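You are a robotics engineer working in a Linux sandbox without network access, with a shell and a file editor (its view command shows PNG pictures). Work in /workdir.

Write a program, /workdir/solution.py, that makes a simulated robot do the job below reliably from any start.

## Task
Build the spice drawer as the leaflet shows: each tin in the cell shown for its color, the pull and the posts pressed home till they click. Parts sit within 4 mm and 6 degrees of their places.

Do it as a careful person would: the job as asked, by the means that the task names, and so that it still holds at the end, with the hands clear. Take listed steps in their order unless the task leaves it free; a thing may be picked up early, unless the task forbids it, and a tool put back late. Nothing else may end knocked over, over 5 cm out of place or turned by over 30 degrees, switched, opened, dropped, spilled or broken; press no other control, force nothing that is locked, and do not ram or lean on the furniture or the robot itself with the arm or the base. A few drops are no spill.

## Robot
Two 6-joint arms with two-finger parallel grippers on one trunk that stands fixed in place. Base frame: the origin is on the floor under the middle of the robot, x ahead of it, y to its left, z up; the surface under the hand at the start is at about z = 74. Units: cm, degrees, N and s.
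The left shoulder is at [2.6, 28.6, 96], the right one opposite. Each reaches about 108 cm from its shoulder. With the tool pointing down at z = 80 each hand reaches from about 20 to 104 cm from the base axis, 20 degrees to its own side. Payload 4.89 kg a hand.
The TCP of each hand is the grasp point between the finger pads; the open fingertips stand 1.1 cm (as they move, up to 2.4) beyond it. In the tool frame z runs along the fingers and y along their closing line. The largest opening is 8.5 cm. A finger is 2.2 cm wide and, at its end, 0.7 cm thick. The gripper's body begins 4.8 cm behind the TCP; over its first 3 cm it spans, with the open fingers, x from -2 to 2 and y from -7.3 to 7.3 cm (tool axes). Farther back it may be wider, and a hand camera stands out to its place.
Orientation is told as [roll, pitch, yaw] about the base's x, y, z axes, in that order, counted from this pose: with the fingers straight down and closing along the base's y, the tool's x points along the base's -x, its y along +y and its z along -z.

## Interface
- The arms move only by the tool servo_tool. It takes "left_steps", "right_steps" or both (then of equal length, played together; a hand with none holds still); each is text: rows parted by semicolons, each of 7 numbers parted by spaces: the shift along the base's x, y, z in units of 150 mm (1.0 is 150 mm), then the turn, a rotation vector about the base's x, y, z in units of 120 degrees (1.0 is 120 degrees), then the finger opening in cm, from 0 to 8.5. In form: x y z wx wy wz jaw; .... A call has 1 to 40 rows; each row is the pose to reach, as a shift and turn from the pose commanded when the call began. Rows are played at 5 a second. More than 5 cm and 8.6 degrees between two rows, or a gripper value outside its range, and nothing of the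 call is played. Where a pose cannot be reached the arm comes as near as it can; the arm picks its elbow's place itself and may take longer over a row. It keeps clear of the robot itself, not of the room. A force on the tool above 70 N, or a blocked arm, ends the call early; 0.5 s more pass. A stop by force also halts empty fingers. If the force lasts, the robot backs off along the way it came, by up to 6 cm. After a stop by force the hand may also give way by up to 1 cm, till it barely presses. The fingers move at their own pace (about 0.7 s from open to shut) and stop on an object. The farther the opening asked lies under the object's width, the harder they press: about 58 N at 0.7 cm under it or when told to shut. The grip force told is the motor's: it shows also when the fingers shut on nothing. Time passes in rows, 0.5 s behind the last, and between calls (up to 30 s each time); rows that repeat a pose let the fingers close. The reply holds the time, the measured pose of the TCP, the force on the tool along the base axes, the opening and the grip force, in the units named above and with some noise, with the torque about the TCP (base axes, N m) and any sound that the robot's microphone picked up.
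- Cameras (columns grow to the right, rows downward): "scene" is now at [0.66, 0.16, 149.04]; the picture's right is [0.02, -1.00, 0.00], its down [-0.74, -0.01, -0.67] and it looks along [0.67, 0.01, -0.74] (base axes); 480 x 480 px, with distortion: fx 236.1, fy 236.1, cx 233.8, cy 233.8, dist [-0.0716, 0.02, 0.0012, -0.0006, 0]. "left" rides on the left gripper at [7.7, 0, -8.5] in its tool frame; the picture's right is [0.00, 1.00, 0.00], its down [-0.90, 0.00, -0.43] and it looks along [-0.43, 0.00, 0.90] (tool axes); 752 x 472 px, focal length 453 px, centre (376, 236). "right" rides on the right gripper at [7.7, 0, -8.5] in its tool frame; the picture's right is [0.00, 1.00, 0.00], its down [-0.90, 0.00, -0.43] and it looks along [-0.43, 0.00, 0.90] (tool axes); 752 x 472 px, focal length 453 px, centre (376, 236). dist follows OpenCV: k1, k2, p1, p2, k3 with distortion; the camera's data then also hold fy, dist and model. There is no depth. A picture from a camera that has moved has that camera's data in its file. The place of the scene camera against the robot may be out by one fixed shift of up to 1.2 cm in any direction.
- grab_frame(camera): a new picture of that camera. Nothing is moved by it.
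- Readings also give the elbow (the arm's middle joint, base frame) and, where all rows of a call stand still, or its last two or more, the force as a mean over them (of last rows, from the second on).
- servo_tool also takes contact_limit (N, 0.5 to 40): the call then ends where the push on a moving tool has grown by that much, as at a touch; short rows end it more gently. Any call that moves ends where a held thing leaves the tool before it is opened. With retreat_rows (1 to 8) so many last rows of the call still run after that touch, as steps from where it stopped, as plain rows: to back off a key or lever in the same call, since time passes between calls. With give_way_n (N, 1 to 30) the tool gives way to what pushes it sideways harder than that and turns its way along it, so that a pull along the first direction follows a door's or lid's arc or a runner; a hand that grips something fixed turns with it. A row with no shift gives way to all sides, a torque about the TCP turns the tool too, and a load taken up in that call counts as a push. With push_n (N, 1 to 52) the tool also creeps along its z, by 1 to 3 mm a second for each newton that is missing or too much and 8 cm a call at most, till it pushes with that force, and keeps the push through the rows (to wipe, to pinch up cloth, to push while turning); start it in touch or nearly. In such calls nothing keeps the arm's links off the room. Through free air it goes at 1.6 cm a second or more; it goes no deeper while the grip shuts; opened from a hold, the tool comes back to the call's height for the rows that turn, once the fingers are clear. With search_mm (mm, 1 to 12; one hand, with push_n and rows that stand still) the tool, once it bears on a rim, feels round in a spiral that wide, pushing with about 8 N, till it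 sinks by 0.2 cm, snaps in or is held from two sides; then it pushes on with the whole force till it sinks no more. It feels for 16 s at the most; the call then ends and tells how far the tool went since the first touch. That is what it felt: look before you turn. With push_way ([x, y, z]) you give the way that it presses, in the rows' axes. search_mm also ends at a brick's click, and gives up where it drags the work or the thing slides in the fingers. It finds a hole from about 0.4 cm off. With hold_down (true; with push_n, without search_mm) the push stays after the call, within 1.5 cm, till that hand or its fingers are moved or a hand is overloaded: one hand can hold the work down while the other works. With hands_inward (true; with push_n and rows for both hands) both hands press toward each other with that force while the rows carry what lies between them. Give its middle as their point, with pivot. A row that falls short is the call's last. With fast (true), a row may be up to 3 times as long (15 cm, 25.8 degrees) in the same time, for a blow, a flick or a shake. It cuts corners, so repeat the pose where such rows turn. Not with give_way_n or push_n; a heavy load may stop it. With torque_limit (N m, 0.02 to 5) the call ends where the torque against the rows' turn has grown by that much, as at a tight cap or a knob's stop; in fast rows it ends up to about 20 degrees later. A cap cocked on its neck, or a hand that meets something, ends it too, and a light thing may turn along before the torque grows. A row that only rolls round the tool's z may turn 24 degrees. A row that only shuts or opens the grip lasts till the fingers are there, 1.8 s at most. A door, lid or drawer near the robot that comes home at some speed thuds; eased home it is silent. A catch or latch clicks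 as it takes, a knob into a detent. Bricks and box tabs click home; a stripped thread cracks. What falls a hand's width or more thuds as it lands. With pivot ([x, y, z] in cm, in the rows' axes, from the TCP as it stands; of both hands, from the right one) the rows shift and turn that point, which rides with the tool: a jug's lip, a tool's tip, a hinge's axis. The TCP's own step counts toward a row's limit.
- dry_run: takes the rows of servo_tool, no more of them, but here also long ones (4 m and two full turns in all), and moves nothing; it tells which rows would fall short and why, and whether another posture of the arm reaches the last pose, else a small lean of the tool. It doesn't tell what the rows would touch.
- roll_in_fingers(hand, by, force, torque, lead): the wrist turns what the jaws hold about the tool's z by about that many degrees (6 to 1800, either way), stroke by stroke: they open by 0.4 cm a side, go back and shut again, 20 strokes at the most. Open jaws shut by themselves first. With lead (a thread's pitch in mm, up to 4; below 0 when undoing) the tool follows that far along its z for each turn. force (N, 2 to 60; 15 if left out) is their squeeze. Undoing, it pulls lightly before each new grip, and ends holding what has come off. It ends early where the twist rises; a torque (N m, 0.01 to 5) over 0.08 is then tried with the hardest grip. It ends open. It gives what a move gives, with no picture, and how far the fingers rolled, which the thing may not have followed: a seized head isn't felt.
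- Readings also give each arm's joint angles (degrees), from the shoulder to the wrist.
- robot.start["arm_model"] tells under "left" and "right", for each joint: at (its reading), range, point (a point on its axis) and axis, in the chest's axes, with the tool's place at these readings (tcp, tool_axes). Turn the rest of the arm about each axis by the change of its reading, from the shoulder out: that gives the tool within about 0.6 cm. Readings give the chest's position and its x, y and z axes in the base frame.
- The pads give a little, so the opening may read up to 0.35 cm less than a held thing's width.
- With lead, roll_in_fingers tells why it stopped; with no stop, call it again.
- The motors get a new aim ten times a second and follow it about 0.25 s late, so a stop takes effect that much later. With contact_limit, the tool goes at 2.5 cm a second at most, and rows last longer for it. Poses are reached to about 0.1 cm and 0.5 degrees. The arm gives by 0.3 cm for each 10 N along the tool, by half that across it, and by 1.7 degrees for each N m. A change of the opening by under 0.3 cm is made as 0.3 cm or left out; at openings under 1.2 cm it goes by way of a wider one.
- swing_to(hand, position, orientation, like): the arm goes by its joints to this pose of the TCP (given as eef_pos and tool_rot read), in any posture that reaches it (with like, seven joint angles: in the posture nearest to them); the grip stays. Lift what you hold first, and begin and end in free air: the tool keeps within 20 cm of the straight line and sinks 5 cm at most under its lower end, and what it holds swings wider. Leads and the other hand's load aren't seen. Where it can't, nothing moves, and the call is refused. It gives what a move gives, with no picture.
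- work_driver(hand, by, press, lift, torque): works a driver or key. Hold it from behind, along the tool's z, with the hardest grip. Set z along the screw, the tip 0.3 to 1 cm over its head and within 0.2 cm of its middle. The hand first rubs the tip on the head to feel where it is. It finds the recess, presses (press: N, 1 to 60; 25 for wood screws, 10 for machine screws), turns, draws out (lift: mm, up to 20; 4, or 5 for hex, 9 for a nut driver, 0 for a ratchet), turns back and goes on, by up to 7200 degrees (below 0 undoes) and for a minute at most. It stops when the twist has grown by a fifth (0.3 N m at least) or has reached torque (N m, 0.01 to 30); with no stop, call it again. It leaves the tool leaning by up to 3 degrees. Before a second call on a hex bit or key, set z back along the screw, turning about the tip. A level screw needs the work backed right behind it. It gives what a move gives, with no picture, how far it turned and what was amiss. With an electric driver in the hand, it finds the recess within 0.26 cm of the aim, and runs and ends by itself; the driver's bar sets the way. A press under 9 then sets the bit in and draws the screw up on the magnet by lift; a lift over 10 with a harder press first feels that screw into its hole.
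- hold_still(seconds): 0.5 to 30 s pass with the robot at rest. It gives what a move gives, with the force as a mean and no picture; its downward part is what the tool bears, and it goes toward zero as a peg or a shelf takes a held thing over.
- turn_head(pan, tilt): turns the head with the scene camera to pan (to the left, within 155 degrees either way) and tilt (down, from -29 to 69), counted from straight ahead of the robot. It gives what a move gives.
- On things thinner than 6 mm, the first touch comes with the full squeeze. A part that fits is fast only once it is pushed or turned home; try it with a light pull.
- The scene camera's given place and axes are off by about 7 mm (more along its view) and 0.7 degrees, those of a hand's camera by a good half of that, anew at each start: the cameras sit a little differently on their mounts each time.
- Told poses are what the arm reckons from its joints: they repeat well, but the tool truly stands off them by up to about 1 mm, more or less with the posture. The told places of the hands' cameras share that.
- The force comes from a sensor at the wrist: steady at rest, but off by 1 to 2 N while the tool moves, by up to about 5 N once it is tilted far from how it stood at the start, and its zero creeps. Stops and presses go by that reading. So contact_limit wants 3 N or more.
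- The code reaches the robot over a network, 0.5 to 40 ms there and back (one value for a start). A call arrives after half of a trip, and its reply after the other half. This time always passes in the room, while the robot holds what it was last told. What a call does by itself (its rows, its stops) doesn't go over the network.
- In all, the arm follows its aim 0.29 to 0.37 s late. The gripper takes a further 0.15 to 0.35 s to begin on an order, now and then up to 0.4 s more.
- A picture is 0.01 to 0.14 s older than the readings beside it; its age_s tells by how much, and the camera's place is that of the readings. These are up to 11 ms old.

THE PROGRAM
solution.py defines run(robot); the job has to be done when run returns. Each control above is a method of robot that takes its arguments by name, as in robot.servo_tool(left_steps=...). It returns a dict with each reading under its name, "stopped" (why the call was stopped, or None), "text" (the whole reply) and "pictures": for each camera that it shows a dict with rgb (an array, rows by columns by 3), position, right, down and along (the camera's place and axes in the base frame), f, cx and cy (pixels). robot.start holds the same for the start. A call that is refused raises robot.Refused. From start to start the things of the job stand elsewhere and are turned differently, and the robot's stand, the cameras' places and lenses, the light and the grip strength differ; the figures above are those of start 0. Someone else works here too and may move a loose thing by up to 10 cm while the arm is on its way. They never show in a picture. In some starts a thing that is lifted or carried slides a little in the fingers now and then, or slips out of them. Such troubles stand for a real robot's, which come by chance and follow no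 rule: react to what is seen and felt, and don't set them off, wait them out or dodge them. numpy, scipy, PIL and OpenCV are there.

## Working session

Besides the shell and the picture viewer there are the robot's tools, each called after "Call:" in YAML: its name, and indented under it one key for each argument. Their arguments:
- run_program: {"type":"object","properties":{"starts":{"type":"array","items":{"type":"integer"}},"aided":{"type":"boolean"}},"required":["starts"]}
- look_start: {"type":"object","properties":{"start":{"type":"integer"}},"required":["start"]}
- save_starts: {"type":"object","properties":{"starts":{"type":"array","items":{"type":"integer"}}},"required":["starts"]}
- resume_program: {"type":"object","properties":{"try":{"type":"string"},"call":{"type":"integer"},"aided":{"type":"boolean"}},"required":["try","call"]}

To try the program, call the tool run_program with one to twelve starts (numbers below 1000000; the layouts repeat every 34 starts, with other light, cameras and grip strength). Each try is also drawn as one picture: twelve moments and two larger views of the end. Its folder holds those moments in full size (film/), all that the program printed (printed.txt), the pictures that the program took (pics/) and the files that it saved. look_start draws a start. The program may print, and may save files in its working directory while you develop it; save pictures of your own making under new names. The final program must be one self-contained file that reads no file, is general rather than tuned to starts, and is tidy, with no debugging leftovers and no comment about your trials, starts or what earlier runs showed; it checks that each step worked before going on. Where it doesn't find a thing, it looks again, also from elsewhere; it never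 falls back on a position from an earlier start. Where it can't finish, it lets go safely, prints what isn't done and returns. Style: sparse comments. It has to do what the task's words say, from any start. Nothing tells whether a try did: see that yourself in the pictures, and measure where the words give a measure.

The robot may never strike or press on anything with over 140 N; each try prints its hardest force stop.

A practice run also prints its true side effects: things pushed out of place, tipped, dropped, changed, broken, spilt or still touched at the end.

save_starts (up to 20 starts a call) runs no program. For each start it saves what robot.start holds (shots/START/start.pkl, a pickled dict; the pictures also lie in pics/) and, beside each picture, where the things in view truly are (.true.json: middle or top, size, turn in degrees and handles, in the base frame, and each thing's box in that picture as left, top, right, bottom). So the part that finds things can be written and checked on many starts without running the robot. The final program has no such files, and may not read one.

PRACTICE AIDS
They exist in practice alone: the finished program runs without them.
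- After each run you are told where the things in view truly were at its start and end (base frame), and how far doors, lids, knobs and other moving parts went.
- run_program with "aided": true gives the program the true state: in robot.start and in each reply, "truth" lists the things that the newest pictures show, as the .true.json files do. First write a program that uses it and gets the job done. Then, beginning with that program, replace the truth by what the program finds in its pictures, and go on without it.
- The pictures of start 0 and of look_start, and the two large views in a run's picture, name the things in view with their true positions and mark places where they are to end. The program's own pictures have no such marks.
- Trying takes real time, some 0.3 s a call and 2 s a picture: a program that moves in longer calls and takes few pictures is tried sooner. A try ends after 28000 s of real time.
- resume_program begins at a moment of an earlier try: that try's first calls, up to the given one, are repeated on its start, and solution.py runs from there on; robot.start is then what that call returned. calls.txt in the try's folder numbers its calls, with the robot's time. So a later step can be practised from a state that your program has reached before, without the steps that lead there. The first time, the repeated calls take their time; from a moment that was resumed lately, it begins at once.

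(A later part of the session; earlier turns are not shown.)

```bash
cd /workdir; cat src/35_hunt.py src/40_arm.py src/50_plan.py
```

```text
# ---------------------------------------------------------------- finding a fallen part

@lru_cache(maxsize=None)
def core_and_shell(shape):
    """Points well inside a shape and points just outside it."""
    points = np.random.default_rng(0).uniform(shape.low - 1, shape.high + 1, (20000, 3))
    away = Solids([(np.eye(4), shape.solids)]).distance(points)
    return points[away < -0.1][:50], points[(away > 0.6) & (away < 1)][:70]


class Cloud:
    """A grid over an area: how much its points look like a colour, and how far they are from the known things."""

    def __init__(self, colour, views, area, half, around, cell=0.4):
        self.cell, self.corner = cell, np.array([-half[0], -half[1], -cell])
        xs, ys, zs = (np.arange(a, b, cell) for a, b in zip(self.corner, (*half, 14)))
        maps = [np.dstack([likeness(v, colour, v.image) ** (0.4 if colour == "gold" else 1), v.mask()]) for v in views]
        self.mean, self.least, self.gap = np.zeros((3, len(xs), len(ys), len(zs)), np.float32)
        for k, z in enumerate(zs):
            grid = apply(area, np.stack(np.broadcast_arrays(xs[:, None], ys, z), -1))
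            like, valid = np.moveaxis([v.at(v.project(grid), m) for v, m in zip(views, maps)], -1, 0)
            valid = valid > 0.99
            self.mean[..., k] = (like * valid).sum(0) / (valid.sum(0) + 0.5)
            self.least[..., k] = np.where(valid, like, 1).min(0) * valid.any(0)
            likely = cv2.dilate(self.mean[..., k], np.ones((3, 3), np.uint8)) > 0.15
            self.gap[..., k] = z
            self.gap[..., k][likely] = np.minimum(z, Solids(around).distance(grid[likely]))
        self.mean[self.gap < -0.15] = -1

    def at(self, grid, places, turns, points):
        index = np.rint((places[:, None] + points @ turns.transpose(0, 2, 1) - self.corner) / self.cell).astype(int)
        return grid[tuple(np.clip(index, 0, np.subtract(grid.shape, 1)).T)]

    def score(self, shape, places, turns):
        """How well the shape fills the colour at these poses of its middle, and rests on something."""
        core, shell = (points - shape.middle for points in core_and_shell(shape))
        afloat = np.maximum(self.at(self.gap, places, turns, core).min(0) - 0.6, 0)
        return (self.at(self.mean, places, turns, core).mean(0) - self.at(self.least, places, turns, shell).mean(0)
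                - 0.1 * afloat - 0.02 * places[:, 2])

    def climb(self, shape, level, count):
        """Poses that score well, from many random ones; with level, only those that lie square on a face."""
        random, weights = np.random.default_rng(0), np.maximum(self.mean, 0).ravel().astype(float) ** 3 + 1e-9
        spots = random.choice(len(weights), 20000, p=weights / weights.sum())
        places = self.corner + self.cell * np.transpose(np.unravel_index(spots, self.mean.shape))
        euler = random.uniform(0, 360, (len(places), 3))
        euler[:, 1:] -= level * (euler[:, 1:] % 90)
        turns = Rotation.from_euler("ZYX", euler, degrees=True).as_matrix()
        keep = np.argsort(-self.score(shape, places, turns))[:250]
        places, turns, size = places[keep], turns[keep], (shape.high - shape.low) / 2
        for spread in np.geomspace(1, 0.06, 25):
            shift, tilt = random.normal(0, spread, (2, 24, len(keep), 3)) * (random.uniform(0, 1, (2, 24, len(keep), 3)) < 0.6)
            shift[0] = tilt[0] = 0
            tilt = tilt[..., :1] * turns[:, 2] * 2 / size.max() if level else tilt * 2 / shape.lever
            places = (places + np.einsum("nij,knj->kni", turns, shift * (0.5 + size / 3))).reshape(-1, 3)
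            turns = np.tile(turns, (24, 1, 1)) @ Rotation.from_rotvec(tilt.reshape(-1, 3)).as_matrix()
            scores = self.score(shape, places, turns).reshape(24, -1)
            best = scores.argmax(0) * len(keep) + np.arange(len(keep))
            places, turns = places[best], turns[best]
        return distinct(shape, [np.r_[np.c_[turns[k], places[k] - turns[k] @ shape.middle], [[0, 0, 0, 1]]]
                                for k in np.argsort(-scores.max(0))], count)


def distinct(shape, poses, count):
    """The first of the poses that don't fill nearly the same space as an earlier one."""
    kept, bounds = [], [block(*zip(shape.low, shape.high))]
    for T in poses:
        points = apply(T, core_and_shell(shape)[0])
        if len(kept) < count and all(Solids([(P, bounds)]).distance(points).max() > 0.35 for P in kept):
            kept.append(T)
    return kept


def attitudes(shape, T):
    """A pose and those that fill about the same space the other ways up and round."""
    rolls = (0, 45, 90, 135) if shape is RAIL else (0, 180)
    return [T @ pose(shape.middle, yaw, 0, roll) @ pose(-shape.middle)
            for yaw in (0, 180)[:1 + (shape.period == 360)] for roll in rolls]


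def colour_fill(shape, T, views, around):
    points, found = apply(T, core_and_shell(shape)[0]), [np.zeros(3)]
    for view in views:
        seen = points[view.shows(points, around)]
        if len(seen):
            found.append(likeness(view, shape.colour, view.at(view.project(seen)[:, None])[:, 0]))
    return np.concatenate(found).mean()


def find_fallen(shape, views, area, half, around):
    """The best pose of a shape in any attitude, and how well it fits the pictures and rests on something."""
    reach = np.r_[0.8, 0.8, 0.8, np.minimum(np.degrees(0.9 / shape.lever), 20) * (1, 1, bool(shape.period))]
    support, random = Solids(around + [(area, [block((-99, 99), (-99, 99), (-9, 0))])]), np.random.default_rng(0)

    def refined(T, scale=1.0):
        points = apply(T, core_and_shell(shape)[0])
        close = [(P, solids) for P, solids in around if gap(P, T)[0] < 32]
        near = sorted(views, key=lambda v: gap(v.eye, T)[0] - 25 * v.shows(points, close).mean())[:3]
        fit = Fit(shape, T, near, scale * reach, close)
        apart = support.distance(apply(fit.pose, shape.edges[:, 0])).min()
        return (fit.match.sum() / (fit.seen + 15) * min(1, 5 * colour_fill(shape, fit.pose, near, close))
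                / (1 + (apart / 1.2) ** 2)), fit.pose

    cloud, found = Cloud(shape.colour, views, area, half, around), []
    guesses = [area @ T for level in (True, False) for T in cloud.climb(shape, level, 16 if shape is POST else 6)]
    guesses = [T for guess in guesses for T in attitudes(shape, guess)]
    for count in (6, 4, 3, 2, 1):
        found = sorted(found + [refined(T) for T in guesses], key=lambda f: -f[0])
        best = [T for P in distinct(shape, [T for _, T in found], count) for T in attitudes(shape, P)]
        guesses = best + [T @ twist(random.normal(0, 1, 6) * reach * (1 + shape.lever[2] / 6, 1, 1, 1, 1, 1)) for T in best]
    return max(found[0], refined(found[0][1], 0.3), key=lambda f: f[0])
# ---------------------------------------------------------------- arms

UPPER_ARM, FOREARM, SHOULDER_OUT, WRIST_OUT, WRIST_LINK, HAND_LENGTH = 42.5, 39.2, 13.8, 13.4, 10.0, 24.2
WIDE = 8.5


def fingertip(jaw):
    """How far the fingertips stand beyond the TCP at this opening."""
    return 2.4 - 5.7 * (1 - np.sqrt(1 - ((jaw / 2 - 0.6) / 5.7) ** 2))


@lru_cache(maxsize=None)
def hand_spheres(jaw):
    """Spheres (x, y, z, radius) that fill the gripper, in the tool frame."""
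    tip, half = fingertip(jaw), jaw / 2
    out = []
    for s in (1, -1):
        out += [(x, s * (half + 0.35), tip - z, 0.35) for x in (-0.75, -0.25, 0.25, 0.75)
                for z in (0.35, 0.9, 1.5, 2.2, 3.0)]
        out += [(0, s * (half + 0.8), tip - z, 0.7) for z in (1.3, 2.0, 2.7)]
        out += [(x, s * (half + y), tip - z, 0.8) for x in (-0.6, 0.6)
                for y, z in ((1.0, 4.0), (2.1, 4.2), (3.1, 4.7))]
        knuckle, root = np.array([half + 3.0, tip - 4.8]), np.array([5.4, -7.5])
        for k in (0.25, 0.5, 0.75, 1.0):
            y, z = knuckle + k * (root - knuckle)
            out += [(0, s * y, z, 1.4), (0, s * (y - 2.4), z, 2.0)]
    out += [(0, 0, -z, 4.2) for z in (9.5, 12, 15, 18, 21, 24, 27)]
    out += [(8.2, 0, -9.3, 2.2), (5.5, 0, -10.5, 1.4), (-4.4, 0, -8.0, 1.8), (-4.4, 0, -10.0, 1.8)]
    return np.array(out)


class Arm:
    def __init__(self, robot, name):
        self.robot, self.name = robot, name
        self.side = 1 if name == "left" else -1
        self.base = np.add(robot.start["chest position"], robot.start["arm_model"][name]["point"][0])
        self.ranges = np.array(robot.start["arm_model"][name]["range"])[[0, 1, 3, 4, 5, 6]]
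        self.camera = Camera(robot.start, name)
        self.jaw, self.clicks = WIDE, 0
        self.read(robot.start)

    def read(self, reply):
        roll, pitch, yaw = reply[self.name + "_tool_rot"]
        self.now = tool(reply[self.name + "_eef_pos"], yaw, pitch, roll)
        self.force = np.array(reply[self.name + "_contact_force"])
        self.torque = np.array(reply[self.name + "_wrist_torque"])
        self.width = reply[self.name + "_gripper_width"]
        self.stopped, self.text = reply["stopped"], reply["text"]
        self.clicks += any(line.startswith("heard") and ("snap" in line or "click" in line) for line in self.text.splitlines())

    def posture(self, T):
        """The arm at a tool pose: cm of stretch to spare, the tool's unwrapped yaw and the links as spheres."""
        along = T[:3, 2]
        wrist = T[:3, 3] - HAND_LENGTH * along - self.base
        radius = np.hypot(wrist[0], wrist[1])
        if radius < WRIST_OUT + 6:
            return None
        heading = np.arctan2(wrist[1], wrist[0]) + self.side * np.arcsin(WRIST_OUT / radius)
        ahead = np.array([np.cos(heading), np.sin(heading), 0])
        left = np.array([-ahead[1], ahead[0], 0])
        link = np.array([-along[2] * left[1], along[2] * left[0], along[0] * left[1] - along[1] * left[0]])
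        if np.linalg.norm(link) < 0.3:
            return None
        link /= np.linalg.norm(link)
        end = wrist - WRIST_LINK * link
        stretch = np.hypot(end @ ahead, end[2])
        spare = UPPER_ARM + FOREARM - stretch
        if spare < 0.2 or stretch < 14:
            return None
        elbow = np.arccos((stretch ** 2 - UPPER_ARM ** 2 - FOREARM ** 2) / (2 * UPPER_ARM * FOREARM))
        lift = np.arctan2(end @ ahead, end[2]) - np.arctan2(FOREARM * np.sin(elbow), UPPER_ARM + FOREARM * np.cos(elbow))
        spin = np.arctan2(-T[:3, 1] @ link, -T[:3, 0] @ link)
        joints = np.degrees([-self.side * heading, lift, elbow, lift + elbow + np.arctan2(link[2], link @ ahead),
                             np.arccos(self.side * along @ left), spin])
        if np.any(joints < self.ranges[:, 0] + 1) or np.any(joints > self.ranges[:, 1] - 3):
            return None
        yaw = angles(T @ DOWN)[0]
        yaw += 360 * round((np.degrees(heading + spin) - yaw) / 360)
        out = self.side * left
        bend = UPPER_ARM * (np.sin(lift) * ahead + np.array([0, 0, np.cos(lift)]))
        fore = end + (WRIST_OUT - 0.7) * out
        links = [(wrist, end - 2 * link, 4.3, 3), (end, fore + 1.7 * out, 4.3, 4), (fore, bend - 0.7 * out, 4.5, 8),
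                 (bend + out, bend - (SHOULDER_OUT + 1) * out, 6, 3), (bend - SHOULDER_OUT * out, -SHOULDER_OUT * out, 6, 6)]
        spheres = [(*(self.base + a + (b - a) * k / n), r) for a, b, r, n in links for k in range(n + 1)]
        return spare, yaw, np.array(spheres)

    def spheres(self):
        hand, posture = hand_spheres(self.jaw), self.posture(self.now)
        hand = np.c_[apply(self.now, hand[:, :3]), hand[:, 3]][hand[:, 3] > 0.5]
        return np.r_[hand, posture[2]] if posture else hand

    def line(self, A, B, step=4.0, turn=7.0):
        """Poses from A to B that turn the way the wrist can."""
        ends = []
        for T in (A, B):
            euler, posture = angles(T @ DOWN), self.posture(T)
            euler[0] = posture[1] if posture else np.nan
            ends.append(np.r_[T[:3, 3], euler])
        a, b = ends
        if np.isnan(a[3] + b[3]):
            a[3] = angles(A @ DOWN)[0]
            b[3] = a[3] + wrap(angles(B @ DOWN)[0] - a[3])
        d = b - a
        n = max(1, int(np.ceil(max(np.linalg.norm(d[:3]) / step, np.linalg.norm(d[3:]) / turn) - 1e-6)))
        return [tool((a + d * k / n)[:3], *(a + d * k / n)[3:]) for k in range(1, n + 1)]

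    def rows(self, poses, jaw):
        out = []
        for T in poses:
            turn = Rotation.from_matrix(T[:3, :3] @ self.now[:3, :3].T).as_rotvec(degrees=True)
            out.append(" ".join("%.6f" % v for v in (*(T[:3, 3] - self.now[:3, 3]) / 15, *turn / 120, jaw)))
        return {self.name + "_steps": "; ".join(out)}

    def play(self, poses, jaw=None, **options):
        """Plays the poses as rows; tells whether the last one was reached without a stop."""
        self.jaw = self.jaw if jaw is None else jaw
        while poses:
            far = [gap(self.now, T)[1] > 165 for T in poses[:40]] + [True]
            n = max(1, far.index(True))
            self.read(self.robot.servo_tool(**self.rows(poses[:n], self.jaw), **options))
            trace(self, poses[n - 1], options)  #dev
            distance, angle = gap(self.now, poses[n - 1])
            if self.stopped or distance > 0.6 or angle > 2.5:
                return False
            poses = poses[n:]
        return True

    def move(self, T, jaw=None, step=4.0, rest=0, **options):
        return self.play(self.line(self.now, T, step) + [T] * rest, jaw, **options)

    def grip(self, jaw):
        self.play([self.now] * 4, jaw)

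    def look(self):
        view = View(self.robot.grab_frame(camera=self.name)["pictures"][self.name], self.camera, max(0.0, self.width))
        note_view(view)  #dev
        return view

    def nudge(self, *shifts):
        """Goes through these shifts from the pose last commanded; gives the force and torque at rest."""
        self.play([shifted(self.now, by) for by in shifts + shifts[-1:] * 2])
        return np.r_[self.force, self.torque]

    def settle(self, goal):
        """Moves to the goal as nearly as the arm's steps of 0.1 cm and 0.5 degrees allow."""
        unit = np.repeat([0.1, 0.5], 3)
        for _ in range(3):
            wanted = np.r_[goal[:3, 3] - self.now[:3, 3], untwist(goal @ inv(self.now))[3:]]
            if np.all(np.abs(wanted) < 0.62 * unit):
                return
            turned = twist(np.rint(wanted / unit) * unit) @ shifted(self.now, -self.now[:3, 3])
            self.move(shifted(turned, self.now[:3, 3]), step=1, rest=1)

    def lower(self, z, limit, step=0.3):
        """Goes straight down to this height or to a touch; tells whether it got there."""
        end = raised(self.now, z - self.now[2, 3])
        return self.play(self.line(self.now, end, step), contact_limit=limit)

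    def press(self, most, free, travel=0.5):
        """Pushes down in steps until a click, this force or the end of the travel, and comes up out of the push.

        Gives the height at which the tool then stands.
        """
        clicks, floor = self.clicks, self.now[2, 3] - travel
        for _ in range(9):
            push = self.force[2] - free[2]
            if self.clicks > clicks or push > most - 2 or self.now[2, 3] < floor:
                break
            self.nudge(np.array([0, 0, -np.clip((most - push) / 25, 0.1, 0.45)]))
            note("  press", round(self.now[2, 3] - floor - travel, 2), self.force - free, self.clicks - clicks)  #dev
        for _ in range(6):
            push = self.force[2] - free[2]
            if push < 4:
                break
            self.nudge(np.array([0, 0, max(0.1, push / 30)]))
        return self.now[2, 3]
# ---------------------------------------------------------------- planning

CARRY_Z = 88.0
LOOK_TILTS = [(pitch, roll) for pitch in (20, 10, 0, -12, -25, -40) for roll in (0, -12, 12, -25, 25, -38, 38)]


class Planner:
    """Judges poses of one arm, with the points of what it holds (tool frame), and finds ways between them."""

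    def __init__(self, arm, other, walls, things, load=np.zeros((0, 3))):
        self.arm, self.walls, self.things = arm, Solids(walls), Solids(things)
        self.load = np.c_[load, np.zeros(len(load))]
        self.other = np.zeros((0, 4)) if other is None else other.spheres()

    def room(self, T, jaw):
        """The room left to walls and the other arm, and that to loose things."""
        posture = self.arm.posture(T)
        if posture is None:
            return -np.inf, -np.inf
        spare, _, links = posture
        hand = np.r_[hand_spheres(jaw), self.load]
        body = np.r_[np.c_[apply(T, hand[:, :3]), hand[:, 3]], links]
        points, radii = body[:, :3], body[:, 3]
        apart = np.linalg.norm(points[:, None] - self.other[:, :3], axis=2) - radii[:, None] - self.other[:, 3]
        fixed = min(spare - 1.0, (self.walls.distance(points) - radii).min(), apart.min(initial=np.inf) - 4)
        slack = np.where(radii > 1.5, 0.6, 0)
        return fixed, (self.things.distance(points) - radii - slack).min()

    def free(self, T, jaw, margin=0.0):
        fixed, loose = self.room(T, jaw)
        return fixed >= 0 and loose >= margin

    def through(self, start, stops, jaw, least):
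        path, at = [], start
        for stop in stops:
            if max(gap(at, stop)) > 0.05:
                path += self.arm.line(at, stop, 4.6, 8.0)
            at = stop
        for before, T in zip([start] + path, path):
            for k in (0.5, 1):
                if np.any(np.less(self.room(blend(before, T, k), jaw), least)):
                    return None
        return path or [at]

    def lowest(self, T, jaw):
        hand = np.r_[hand_spheres(jaw), self.load]
        return np.min(apply(T, hand[:, :3])[:, 2] - hand[:, 3])

    def route(self, start, goal, jaw, tries=200):
        """Poses from the start to the goal, over the top of all loose things where the arm reaches, or None."""
        ends = np.array([self.room(start, jaw), self.room(goal, jaw)])
        if ends[1, 0] < -0.3:
            return None
        if not np.isfinite(ends[0, 0]):
            return self.arm.line(start, goal)
        least = np.minimum(ends.min(0) - 0.15, (0, 2))
        lifts = [max(0, CARRY_Z - self.lowest(T, jaw)) for T in (start, goal)]
        near = gap(start, goal)[0] < 8 and gap(start, goal)[1] < 25
        plans = [[]] * int(near) + [[raised(start, lifts[0] * k + more), raised(goal, lifts[1] * k + more)]
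                               for k, more in ((1, 0), (1, 4), (0.5, 0), (1, 9))]
        random = np.random.default_rng(0)
        yaws = sorted(self.arm.posture(T)[1] for T in (start, goal))
        for k in range(tries):
            heading, reach = np.radians(random.uniform(-15, 70)) * -self.arm.side, random.uniform(45, 78)
            place = self.arm.base + reach * np.array([np.cos(heading), np.sin(heading), 0])
            if k % 3 < 2:
                place = (place + start[:3, 3] + goal[:3, 3]) / 3
            middle = tool((*place[:2], 90), random.uniform(yaws[0] - 15, yaws[1] + 15))
            middle = raised(middle, CARRY_Z - self.lowest(middle, jaw) + random.uniform(0, 3 + k / 15))
            up, down = (raised(T, lift * random.uniform(0, 1) ** 0.5) for T, lift in zip((start, goal), lifts))
            plans.append([up, middle, down])
        for stops in plans:
            path = all(self.arm.posture(T) for T in stops) and self.through(start, stops + [goal], jaw, least)
            if path:
                return path
        return None

    def viewpoints(self, target, distance, yaw, sight=None, spread=(0, -25, 25, -55, 55, -90, 90, -130, 130)):
        """Free tool poses that aim the camera at the target, the best first; sight is the way to look along."""
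        sight = (0, 0, -1) if sight is None else sight
        choices = []
        for turn, (pitch, roll) in itertools.product(spread, LOOK_TILTS):
            T = tool((0, 0, 0), yaw + turn, pitch, roll)
            eye = T @ MOUNT
            off = np.degrees(np.arccos(np.clip(eye[:3, 2] @ sight, -1, 1)))
            cost = off + 0.3 * abs(turn) + 0.5 * abs(pitch) + 0.3 * abs(roll)
            choices.append((cost, shifted(T, target - distance * eye[:3, 2] - eye[:3, 3])))
        return (T for _, T in sorted(choices, key=lambda c: c[0]) if self.free(T, WIDE, 2.5))


class Handling:
    """How a kind of part is taken and put in.

    width: between the pads. depth: of the fingertips under its top. entry: how far above its seat it first meets
    the drawer. lift: how deep it stands in its rest. offsets: of the grip along it, with their costs.
    gaps: beside each finger. drops: how far above its seat it may be let go.
    """

    def __init__(self, width, depth, entry, lift, offsets, leans, turns, gaps=(0.8, 0.5), drops=(0,), click=False):
        self.width, self.depth, self.entry, self.lift, self.offsets = width, depth, entry, lift, offsets
        self.leans, self.turns, self.gaps, self.drops, self.click = leans, turns, gaps, drops, click

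    def grips(self, is_round):
        """Tool poses in the part's frame with their costs, the cheapest first."""
        grips = [(cost + abs(lean) * (0.12 if lean > 0 else 0.16),
                  pose(yaw=yaw) @ tool((offset, 0, 1.0 - self.depth), 0, lean) @ pose((0, 0, 1.0 - fingertip(self.width))))
                 for offset, cost in self.offsets for lean in self.leans for yaw in range(0, 360, 15 if is_round else 180)]
        return sorted(grips, key=lambda g: g[0])


def hooks(jaw):
    """Tool poses with the sides of the fingers against an edge along x, to draw it towards -y."""
    for lean in (30, 20, 40, 48, 55, -20, -30):
        way = np.sign(lean)
        yield tool((0, 0, 0), -90 * way, lean) @ pose((1.1 * way, 0, 0.9 - fingertip(jaw)))


def presses():
    """Tool poses in a part's frame with a shut fingertip on the middle of its top."""
    for lean, yaw in itertools.product((0, 12, 24), range(0, 360, 30)):
        yield tool((0, 0, 0), yaw, lean) @ pose((0.9 * bool(lean), 0.3, -fingertip(0)))


ANY_TURN = tuple(range(0, 360, 15))
HANDLING = {
    LONG: Handling(0.6, 2.5, 5.4, 1.8, ((0, 0), (2.5, 0.7), (5, 1.5), (8.3, 3), (10, 4), (11.7, 6)),
                   (0, 8, 15, 22, 30, 38, 46, 54), (0, 180), drops=(0, 1, 2)),
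    SHORT: Handling(0.6, 2.4, 5.4, 1.8, ((-5.5, 0), (0, 1.5), (5.8, 2.5)), (0, 10, -10, 20, -20, 30, 40), (0, 180)),
    FRONT: Handling(1.8, 3.4, 5.1, 2.0, ((0, 0), (-5, 3), (5, 3)), (0, 10, -10, 20, -20, 30), (0,)),
    PULL: Handling(3.8, 1.25, 1.7, 0.3, ((0, 0), (2, 2)), (0, 10, -10, 20, -20, 30, 40), (0,), gaps=(1.0, 0.6), click=True),
    POST: Handling(1.4, 3.3, 1.4, 1.2, ((0, 0),), (0, 8, -8, 16, -16, 24, -24, 32, -32), ANY_TURN, gaps=(0.7, 0.45), click=True),
    RAIL: Handling(1.4, 1.3, 1.2, 0.4, ((-4.4, 0), (0, 2), (4.4, 4)), (0, 10, -10, 20, -20, 30), (0, 180), gaps=(0.6, 0.4)),
    **{tin: Handling(5.6, 1.9, 5.4, 0.3, ((0, 0),), (0, 10, -10, 20, -20, 30, -30, 40), ANY_TURN, gaps=(1.1, 0.6), drops=(0, 0.6))
       for tin in TINS.values()}}
```

```bash
cd /workdir; cat src/60_bench.py
```

```text
# ---------------------------------------------------------------- what stands where

STOCK = {FRONT: 1, **{tin: 1 for tin in TINS.values()}, SHORT: 3, LONG: 2, POST: 4, RAIL: 2, PULL: 1}
NO_LOAD = np.zeros((0, 3))


class Missing(Trouble):
    """A part is not where it was thought to be."""


class Thing:
    """home is where it stood at first, seat its pose in the box's frame once it is fitted."""

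    def __init__(self, shape, T):
        self.shape, self.pose, self.home, self.seat = shape, T, T, None

    @property
    def rest(self):
        return self.home, RESTS.get(self.shape, [])


def turned_like(T, old):
    """Of a pose and its half turn, the one nearer to an earlier pose."""
    return T if T[:3, 0] @ old[:3, 0] > 0 else T @ pose(yaw=180)


class Bench:
    """Knows the table and the things on it, and gets the arms about."""

    def __init__(self, robot):
        self.arms = [Arm(robot, "right"), Arm(robot, "left")]
        self.table = find_table(robot.start["pictures"]["scene"])
        self.things, self.views, self.table_doubt = [], [], 4.0
        self.box = self.leaflet = self.plan = self.busy = None

    def other(self, arm):
        return self.arms[arm is self.arms[0]]

    def stock(self, shape):
        return [t for t in self.things if t.shape is shape and t.seat is None]

    def seated(self, shape):
        return [t for t in self.things if t.shape is shape and t.seat is not None]

    def placed(self, *skip):
        return [(t.pose, t.shape.solids) for t in self.things if t not in skip]

    def around(self, *skip):
        return self.placed(*skip) + [t.rest for t in self.things]

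    def planner(self, arm, skip=(), load=NO_LOAD, alone=False):
        room = TABLE.solids + [block((-150, 60), (self.table_doubt - 61.9, -90), (-74, 150)), block((36, 70), (-90, 150), (-74, 150))]
        leaflet, half = (self.table @ pose((6, 0, 0)), 40) if self.leaflet is None else (self.leaflet, 22)
        walls = [(self.table, room), (leaflet @ pose(pitch=30), [block((-0.7, 4), (-half, half), (0, 30.5))]),
                 (np.eye(4), [block((-10, 21), (-57, 57), (0, 81))])]
        things = self.placed(*skip) + [t.rest for t in self.things if t not in skip or not len(load)]
        if self.plan is None:
            things.append((self.table, [block((-35, 35), (-60, 60), (0, 13))]))
        return Planner(arm, None if alone else self.other(arm), walls, things, load)

    def set_box(self, T):
        self.box.pose = T
        for thing in self.things:
            if thing.seat is not None:
                thing.pose = T @ thing.seat

    # ---- getting about

    def go(self, arm, goals, planner, jaw=WIDE, holding=False):
        """Takes the arm to the first of the goals that it finds a way to."""
        for goal in itertools.islice(goals, 4):
            path = planner.route(arm.now, goal, jaw if holding else max(jaw, arm.width))
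            if path:
                if arm.play(path + [goal], None if holding else jaw):
                    return True
                if arm.stopped and not holding:
                    self.table_doubt += 1.0
                    raise Trouble("the %s arm met something" % arm.name)
                return False
        return False

    def park(self, arm):
        planner = self.planner(arm)
        goals = (tool((x, arm.side * y, 106), arm.side * yaw)
                 for x, y in ((40, 42), (44, 34), (44, 24)) for yaw in (0, -30, 30, -60, 60))
        return self.go(arm, (T for T in goals if planner.free(T, WIDE, 2)), planner)

    def use(self, arm):
        """Sends the other arm out of the way."""
        if self.busy is not arm:
            self.park(self.other(arm))
        self.busy = arm

    def nearest_arms(self, point):
        return sorted(self.arms, key=lambda a: np.linalg.norm(point[:2] - a.base[:2]) - 8 * (a is self.busy))

    def view_of(self, arm, target, distance, yaw=None, **options):
        self.use(arm)
        planner = self.planner(arm)
        yaw = angles(self.table)[0] if yaw is None else yaw
        return arm.look() if self.go(arm, planner.viewpoints(target, distance, yaw, **options), planner) else None

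    # ---- looking

    def survey(self, shift=0.0):
        spots = [apply(self.table, (x + shift / 2, y + shift, 2)) for x, y in
                 ((-14, -42), (10, -42), (10, -14), (-14, -14), (-14, 14), (10, 14), (10, 42), (-14, 42))]
        for spot in spots:
            for arm in self.arms if spot[1] < 0 else self.arms[::-1]:
                view = self.view_of(arm, spot, 42)
                if view:
                    view.tone = table_tone(view, self.table)
                    self.views.append(view)
                    break
        for arm in self.arms:
            arm.camera.tone = np.median([v.tone for v in self.views if v.camera is arm.camera] or [v.tone for v in self.views], axis=0)

    def find_all(self, shape, count, others):
        for shift in (7, -7, None):
            poses = find(shape, count, self.views, self.table, (34, 59), others)
            if len(poses) == count:
                return poses
            if shift:
                self.survey(shift)
        raise Trouble("the %s was not found" % shape.name)

    def calibrate(self, arm, around):
        """Corrects the arm's camera on the box; gives the close views."""
        centre, close = self.box.pose[:3, 3], []
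        heading = np.degrees(np.arctan2(*(centre - arm.base)[1::-1]))
        for turn, distance in ((110, 30), (40, 26), (-40, 34), (-110, 30))[::arm.side]:
            close.append(self.view_of(arm, centre, distance, heading + turn, spread=(0, -15, 15, -30, 30, -50, 50)))
        close = [v for v in close if v]
        for views in (close + [v for v in self.views if v.camera is arm.camera], close):
            box, used = calibrate(arm.camera, self.box.pose, views, around)
            if len([v for v in close if v in used]) >= min(3, max(len(close), 1)):
                self.box.pose = box
                note("calibrated", arm.name, arm.camera.error, len(used), box[:3, 3], angles(box))  #dev
                return close
            arm.camera.error = np.zeros(7)
            found = find(BOX, 1, close[-2:], self.box.pose, (14, 14), [])
            self.box.pose = found[0] if found else self.box.pose
        return []

    def turn_right_way(self, thing, views):
        """Settles which way round a part stands, with more looks from its sides where that isn't plain."""
        for side in (30, 210, 120, 300, 70, 250, None):
            around = self.around(thing)
            thing.pose, margin = which_way(thing.shape, thing.pose, views, around)
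            thing.home = thing.pose
            note("which way", thing.shape.name, angles(thing.pose)[0], margin)  #dev
            if margin > 9 or side is None:
                return
            arm, yaw = self.nearest_arms(thing.pose[:3, 3])[0], np.degrees(np.arctan2(thing.pose[1, 3], thing.pose[0, 3])) + side - 60
            view = self.view_of(arm, thing.pose[:3, 3] - (0, 0, 2), 27, yaw, sight=apply(pose(yaw=yaw), (0.64, 0, -0.77)))
            if view:
                views = views + [view]
                thing.pose = Fit(thing.shape, thing.pose, [view], (0.7, 0.7, 0, 0, 0, 2), around).pose

    def read_leaflet(self):
        ahead = self.table[:3, :3] @ (0.82, 0, -0.57)
        views = [v for v in self.views if abs(apply(inv(self.table), v.hand[:3, 3])[1]) < 25]
        for y, distance in ((-4, 36), (-12, 32), (4, 32), (-18, 38), (12, 38)):
            target = apply(self.table, (16, y, 7)) if self.leaflet is None else apply(self.leaflet, on_sheet(10.5 + y / 4, 6))
            view = self.view_of(self.nearest_arms(target)[0], target, distance, sight=ahead)
            if view:
                views.append(view)
                self.leaflet = find_leaflet(views, self.table, self.placed())
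                plan = self.leaflet is not None and read_plan(view, self.leaflet)
                if plan:
                    return plan
        raise Trouble("the leaflet could not be read")

    def look_round(self):
        self.survey()
        self.box = Thing(BOX, self.find_all(BOX, 1, [])[0])
        front = find(FRONT, 1, self.views, self.table, (34, 59), [])
        close = []
        for arm in sorted(self.arms, key=lambda a: a is not self.busy):
            around = [(T, FRONT.solids) for T in front]
            close += self.calibrate(arm, around) or self.calibrate(arm, around)
        self.things = [self.box]
        for shape, count in STOCK.items():
            if shape is POST:
                rack = Thing(POST_RACK, self.find_all(POST_RACK, 1, self.things)[0])
                self.things += [rack] + [Thing(POST, rack.pose @ pose((x, 0, 4.8))) for x in (-6.3, -2.1, 2.1, 6.3)]
            else:
                self.things += [Thing(shape, T) for T in self.find_all(shape, count, self.things)]
        fit = Fit(TABLE, self.table, self.views, (4.5, 4.5, 0, 0, 0, 2.5), self.placed())
        note("table q %.2f n %d" % (fit.quality, fit.seen), fit.pose[:2, 3], angles(fit.pose)[0].round(1), untwist(inv(self.table) @ fit.pose), fit.doubt)  #dev
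        if fit.quality > 0.3:
            self.table, self.table_doubt = fit.pose, self.table_doubt - 4
        for t in self.things: note(t.shape.name, t.pose[:3, 3], angles(t.pose)[0].round(1))  #dev
        self.plan = self.read_leaflet()
        note(self.plan, "leaflet", untwist(inv(self.table) @ self.leaflet))  #dev
        self.turn_right_way(self.box, close)
        for shape in (FRONT, PULL):
            self.turn_right_way(self.stock(shape)[0], self.views + close)
        pickle.dump((self.table, self.leaflet, [(t.shape.name, t.pose) for t in self.things]), open("bench.pkl", "wb"))  #dev

    def look_again(self, shape):
        """Finds the loose parts of this shape anew."""
        self.views = []
        self.survey()
        parts = self.stock(shape)
        others = [t for t in self.things if t not in parts]
        if shape is POST:
            rack = self.stock(POST_RACK)[0]
            others.remove(rack)
            change = turned_like(self.find_all(POST_RACK, 1, others)[0], rack.pose) @ inv(rack.pose)
            for thing in parts + [rack]:
                thing.pose = thing.home = change @ thing.home
            return
        for part, T in zip(parts, self.find_all(shape, len(parts), others)):
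            part.pose = part.home = T
            if shape.period == 360:
                self.turn_right_way(part, self.views)

    def sight(self, thing, view):
        """Corrects a standing thing's pose by a close view."""
        around, turn = self.around(thing), 4 * bool(thing.shape.period)
        fit = Fit(thing.shape, thing.pose, [view], (2 if turn else 1.2, 1.2, 0, 0, 0, turn), around)
        colour = colour_share(thing.shape, fit.pose, [view], around)  #dev
        note("sight", thing.shape.name, view.number, "q %.2f n %d col %.2f" % (fit.quality, fit.seen, colour), untwist(inv(thing.pose) @ fit.pose)[[0, 1, 5]])  #dev
        if fit.quality < 0.3 or fit.seen < 15:
            raise Missing("the %s is not where it was" % thing.shape.name)
        if thing.home is thing.pose:
            thing.home = fit.pose
        thing.pose = fit.pose
```

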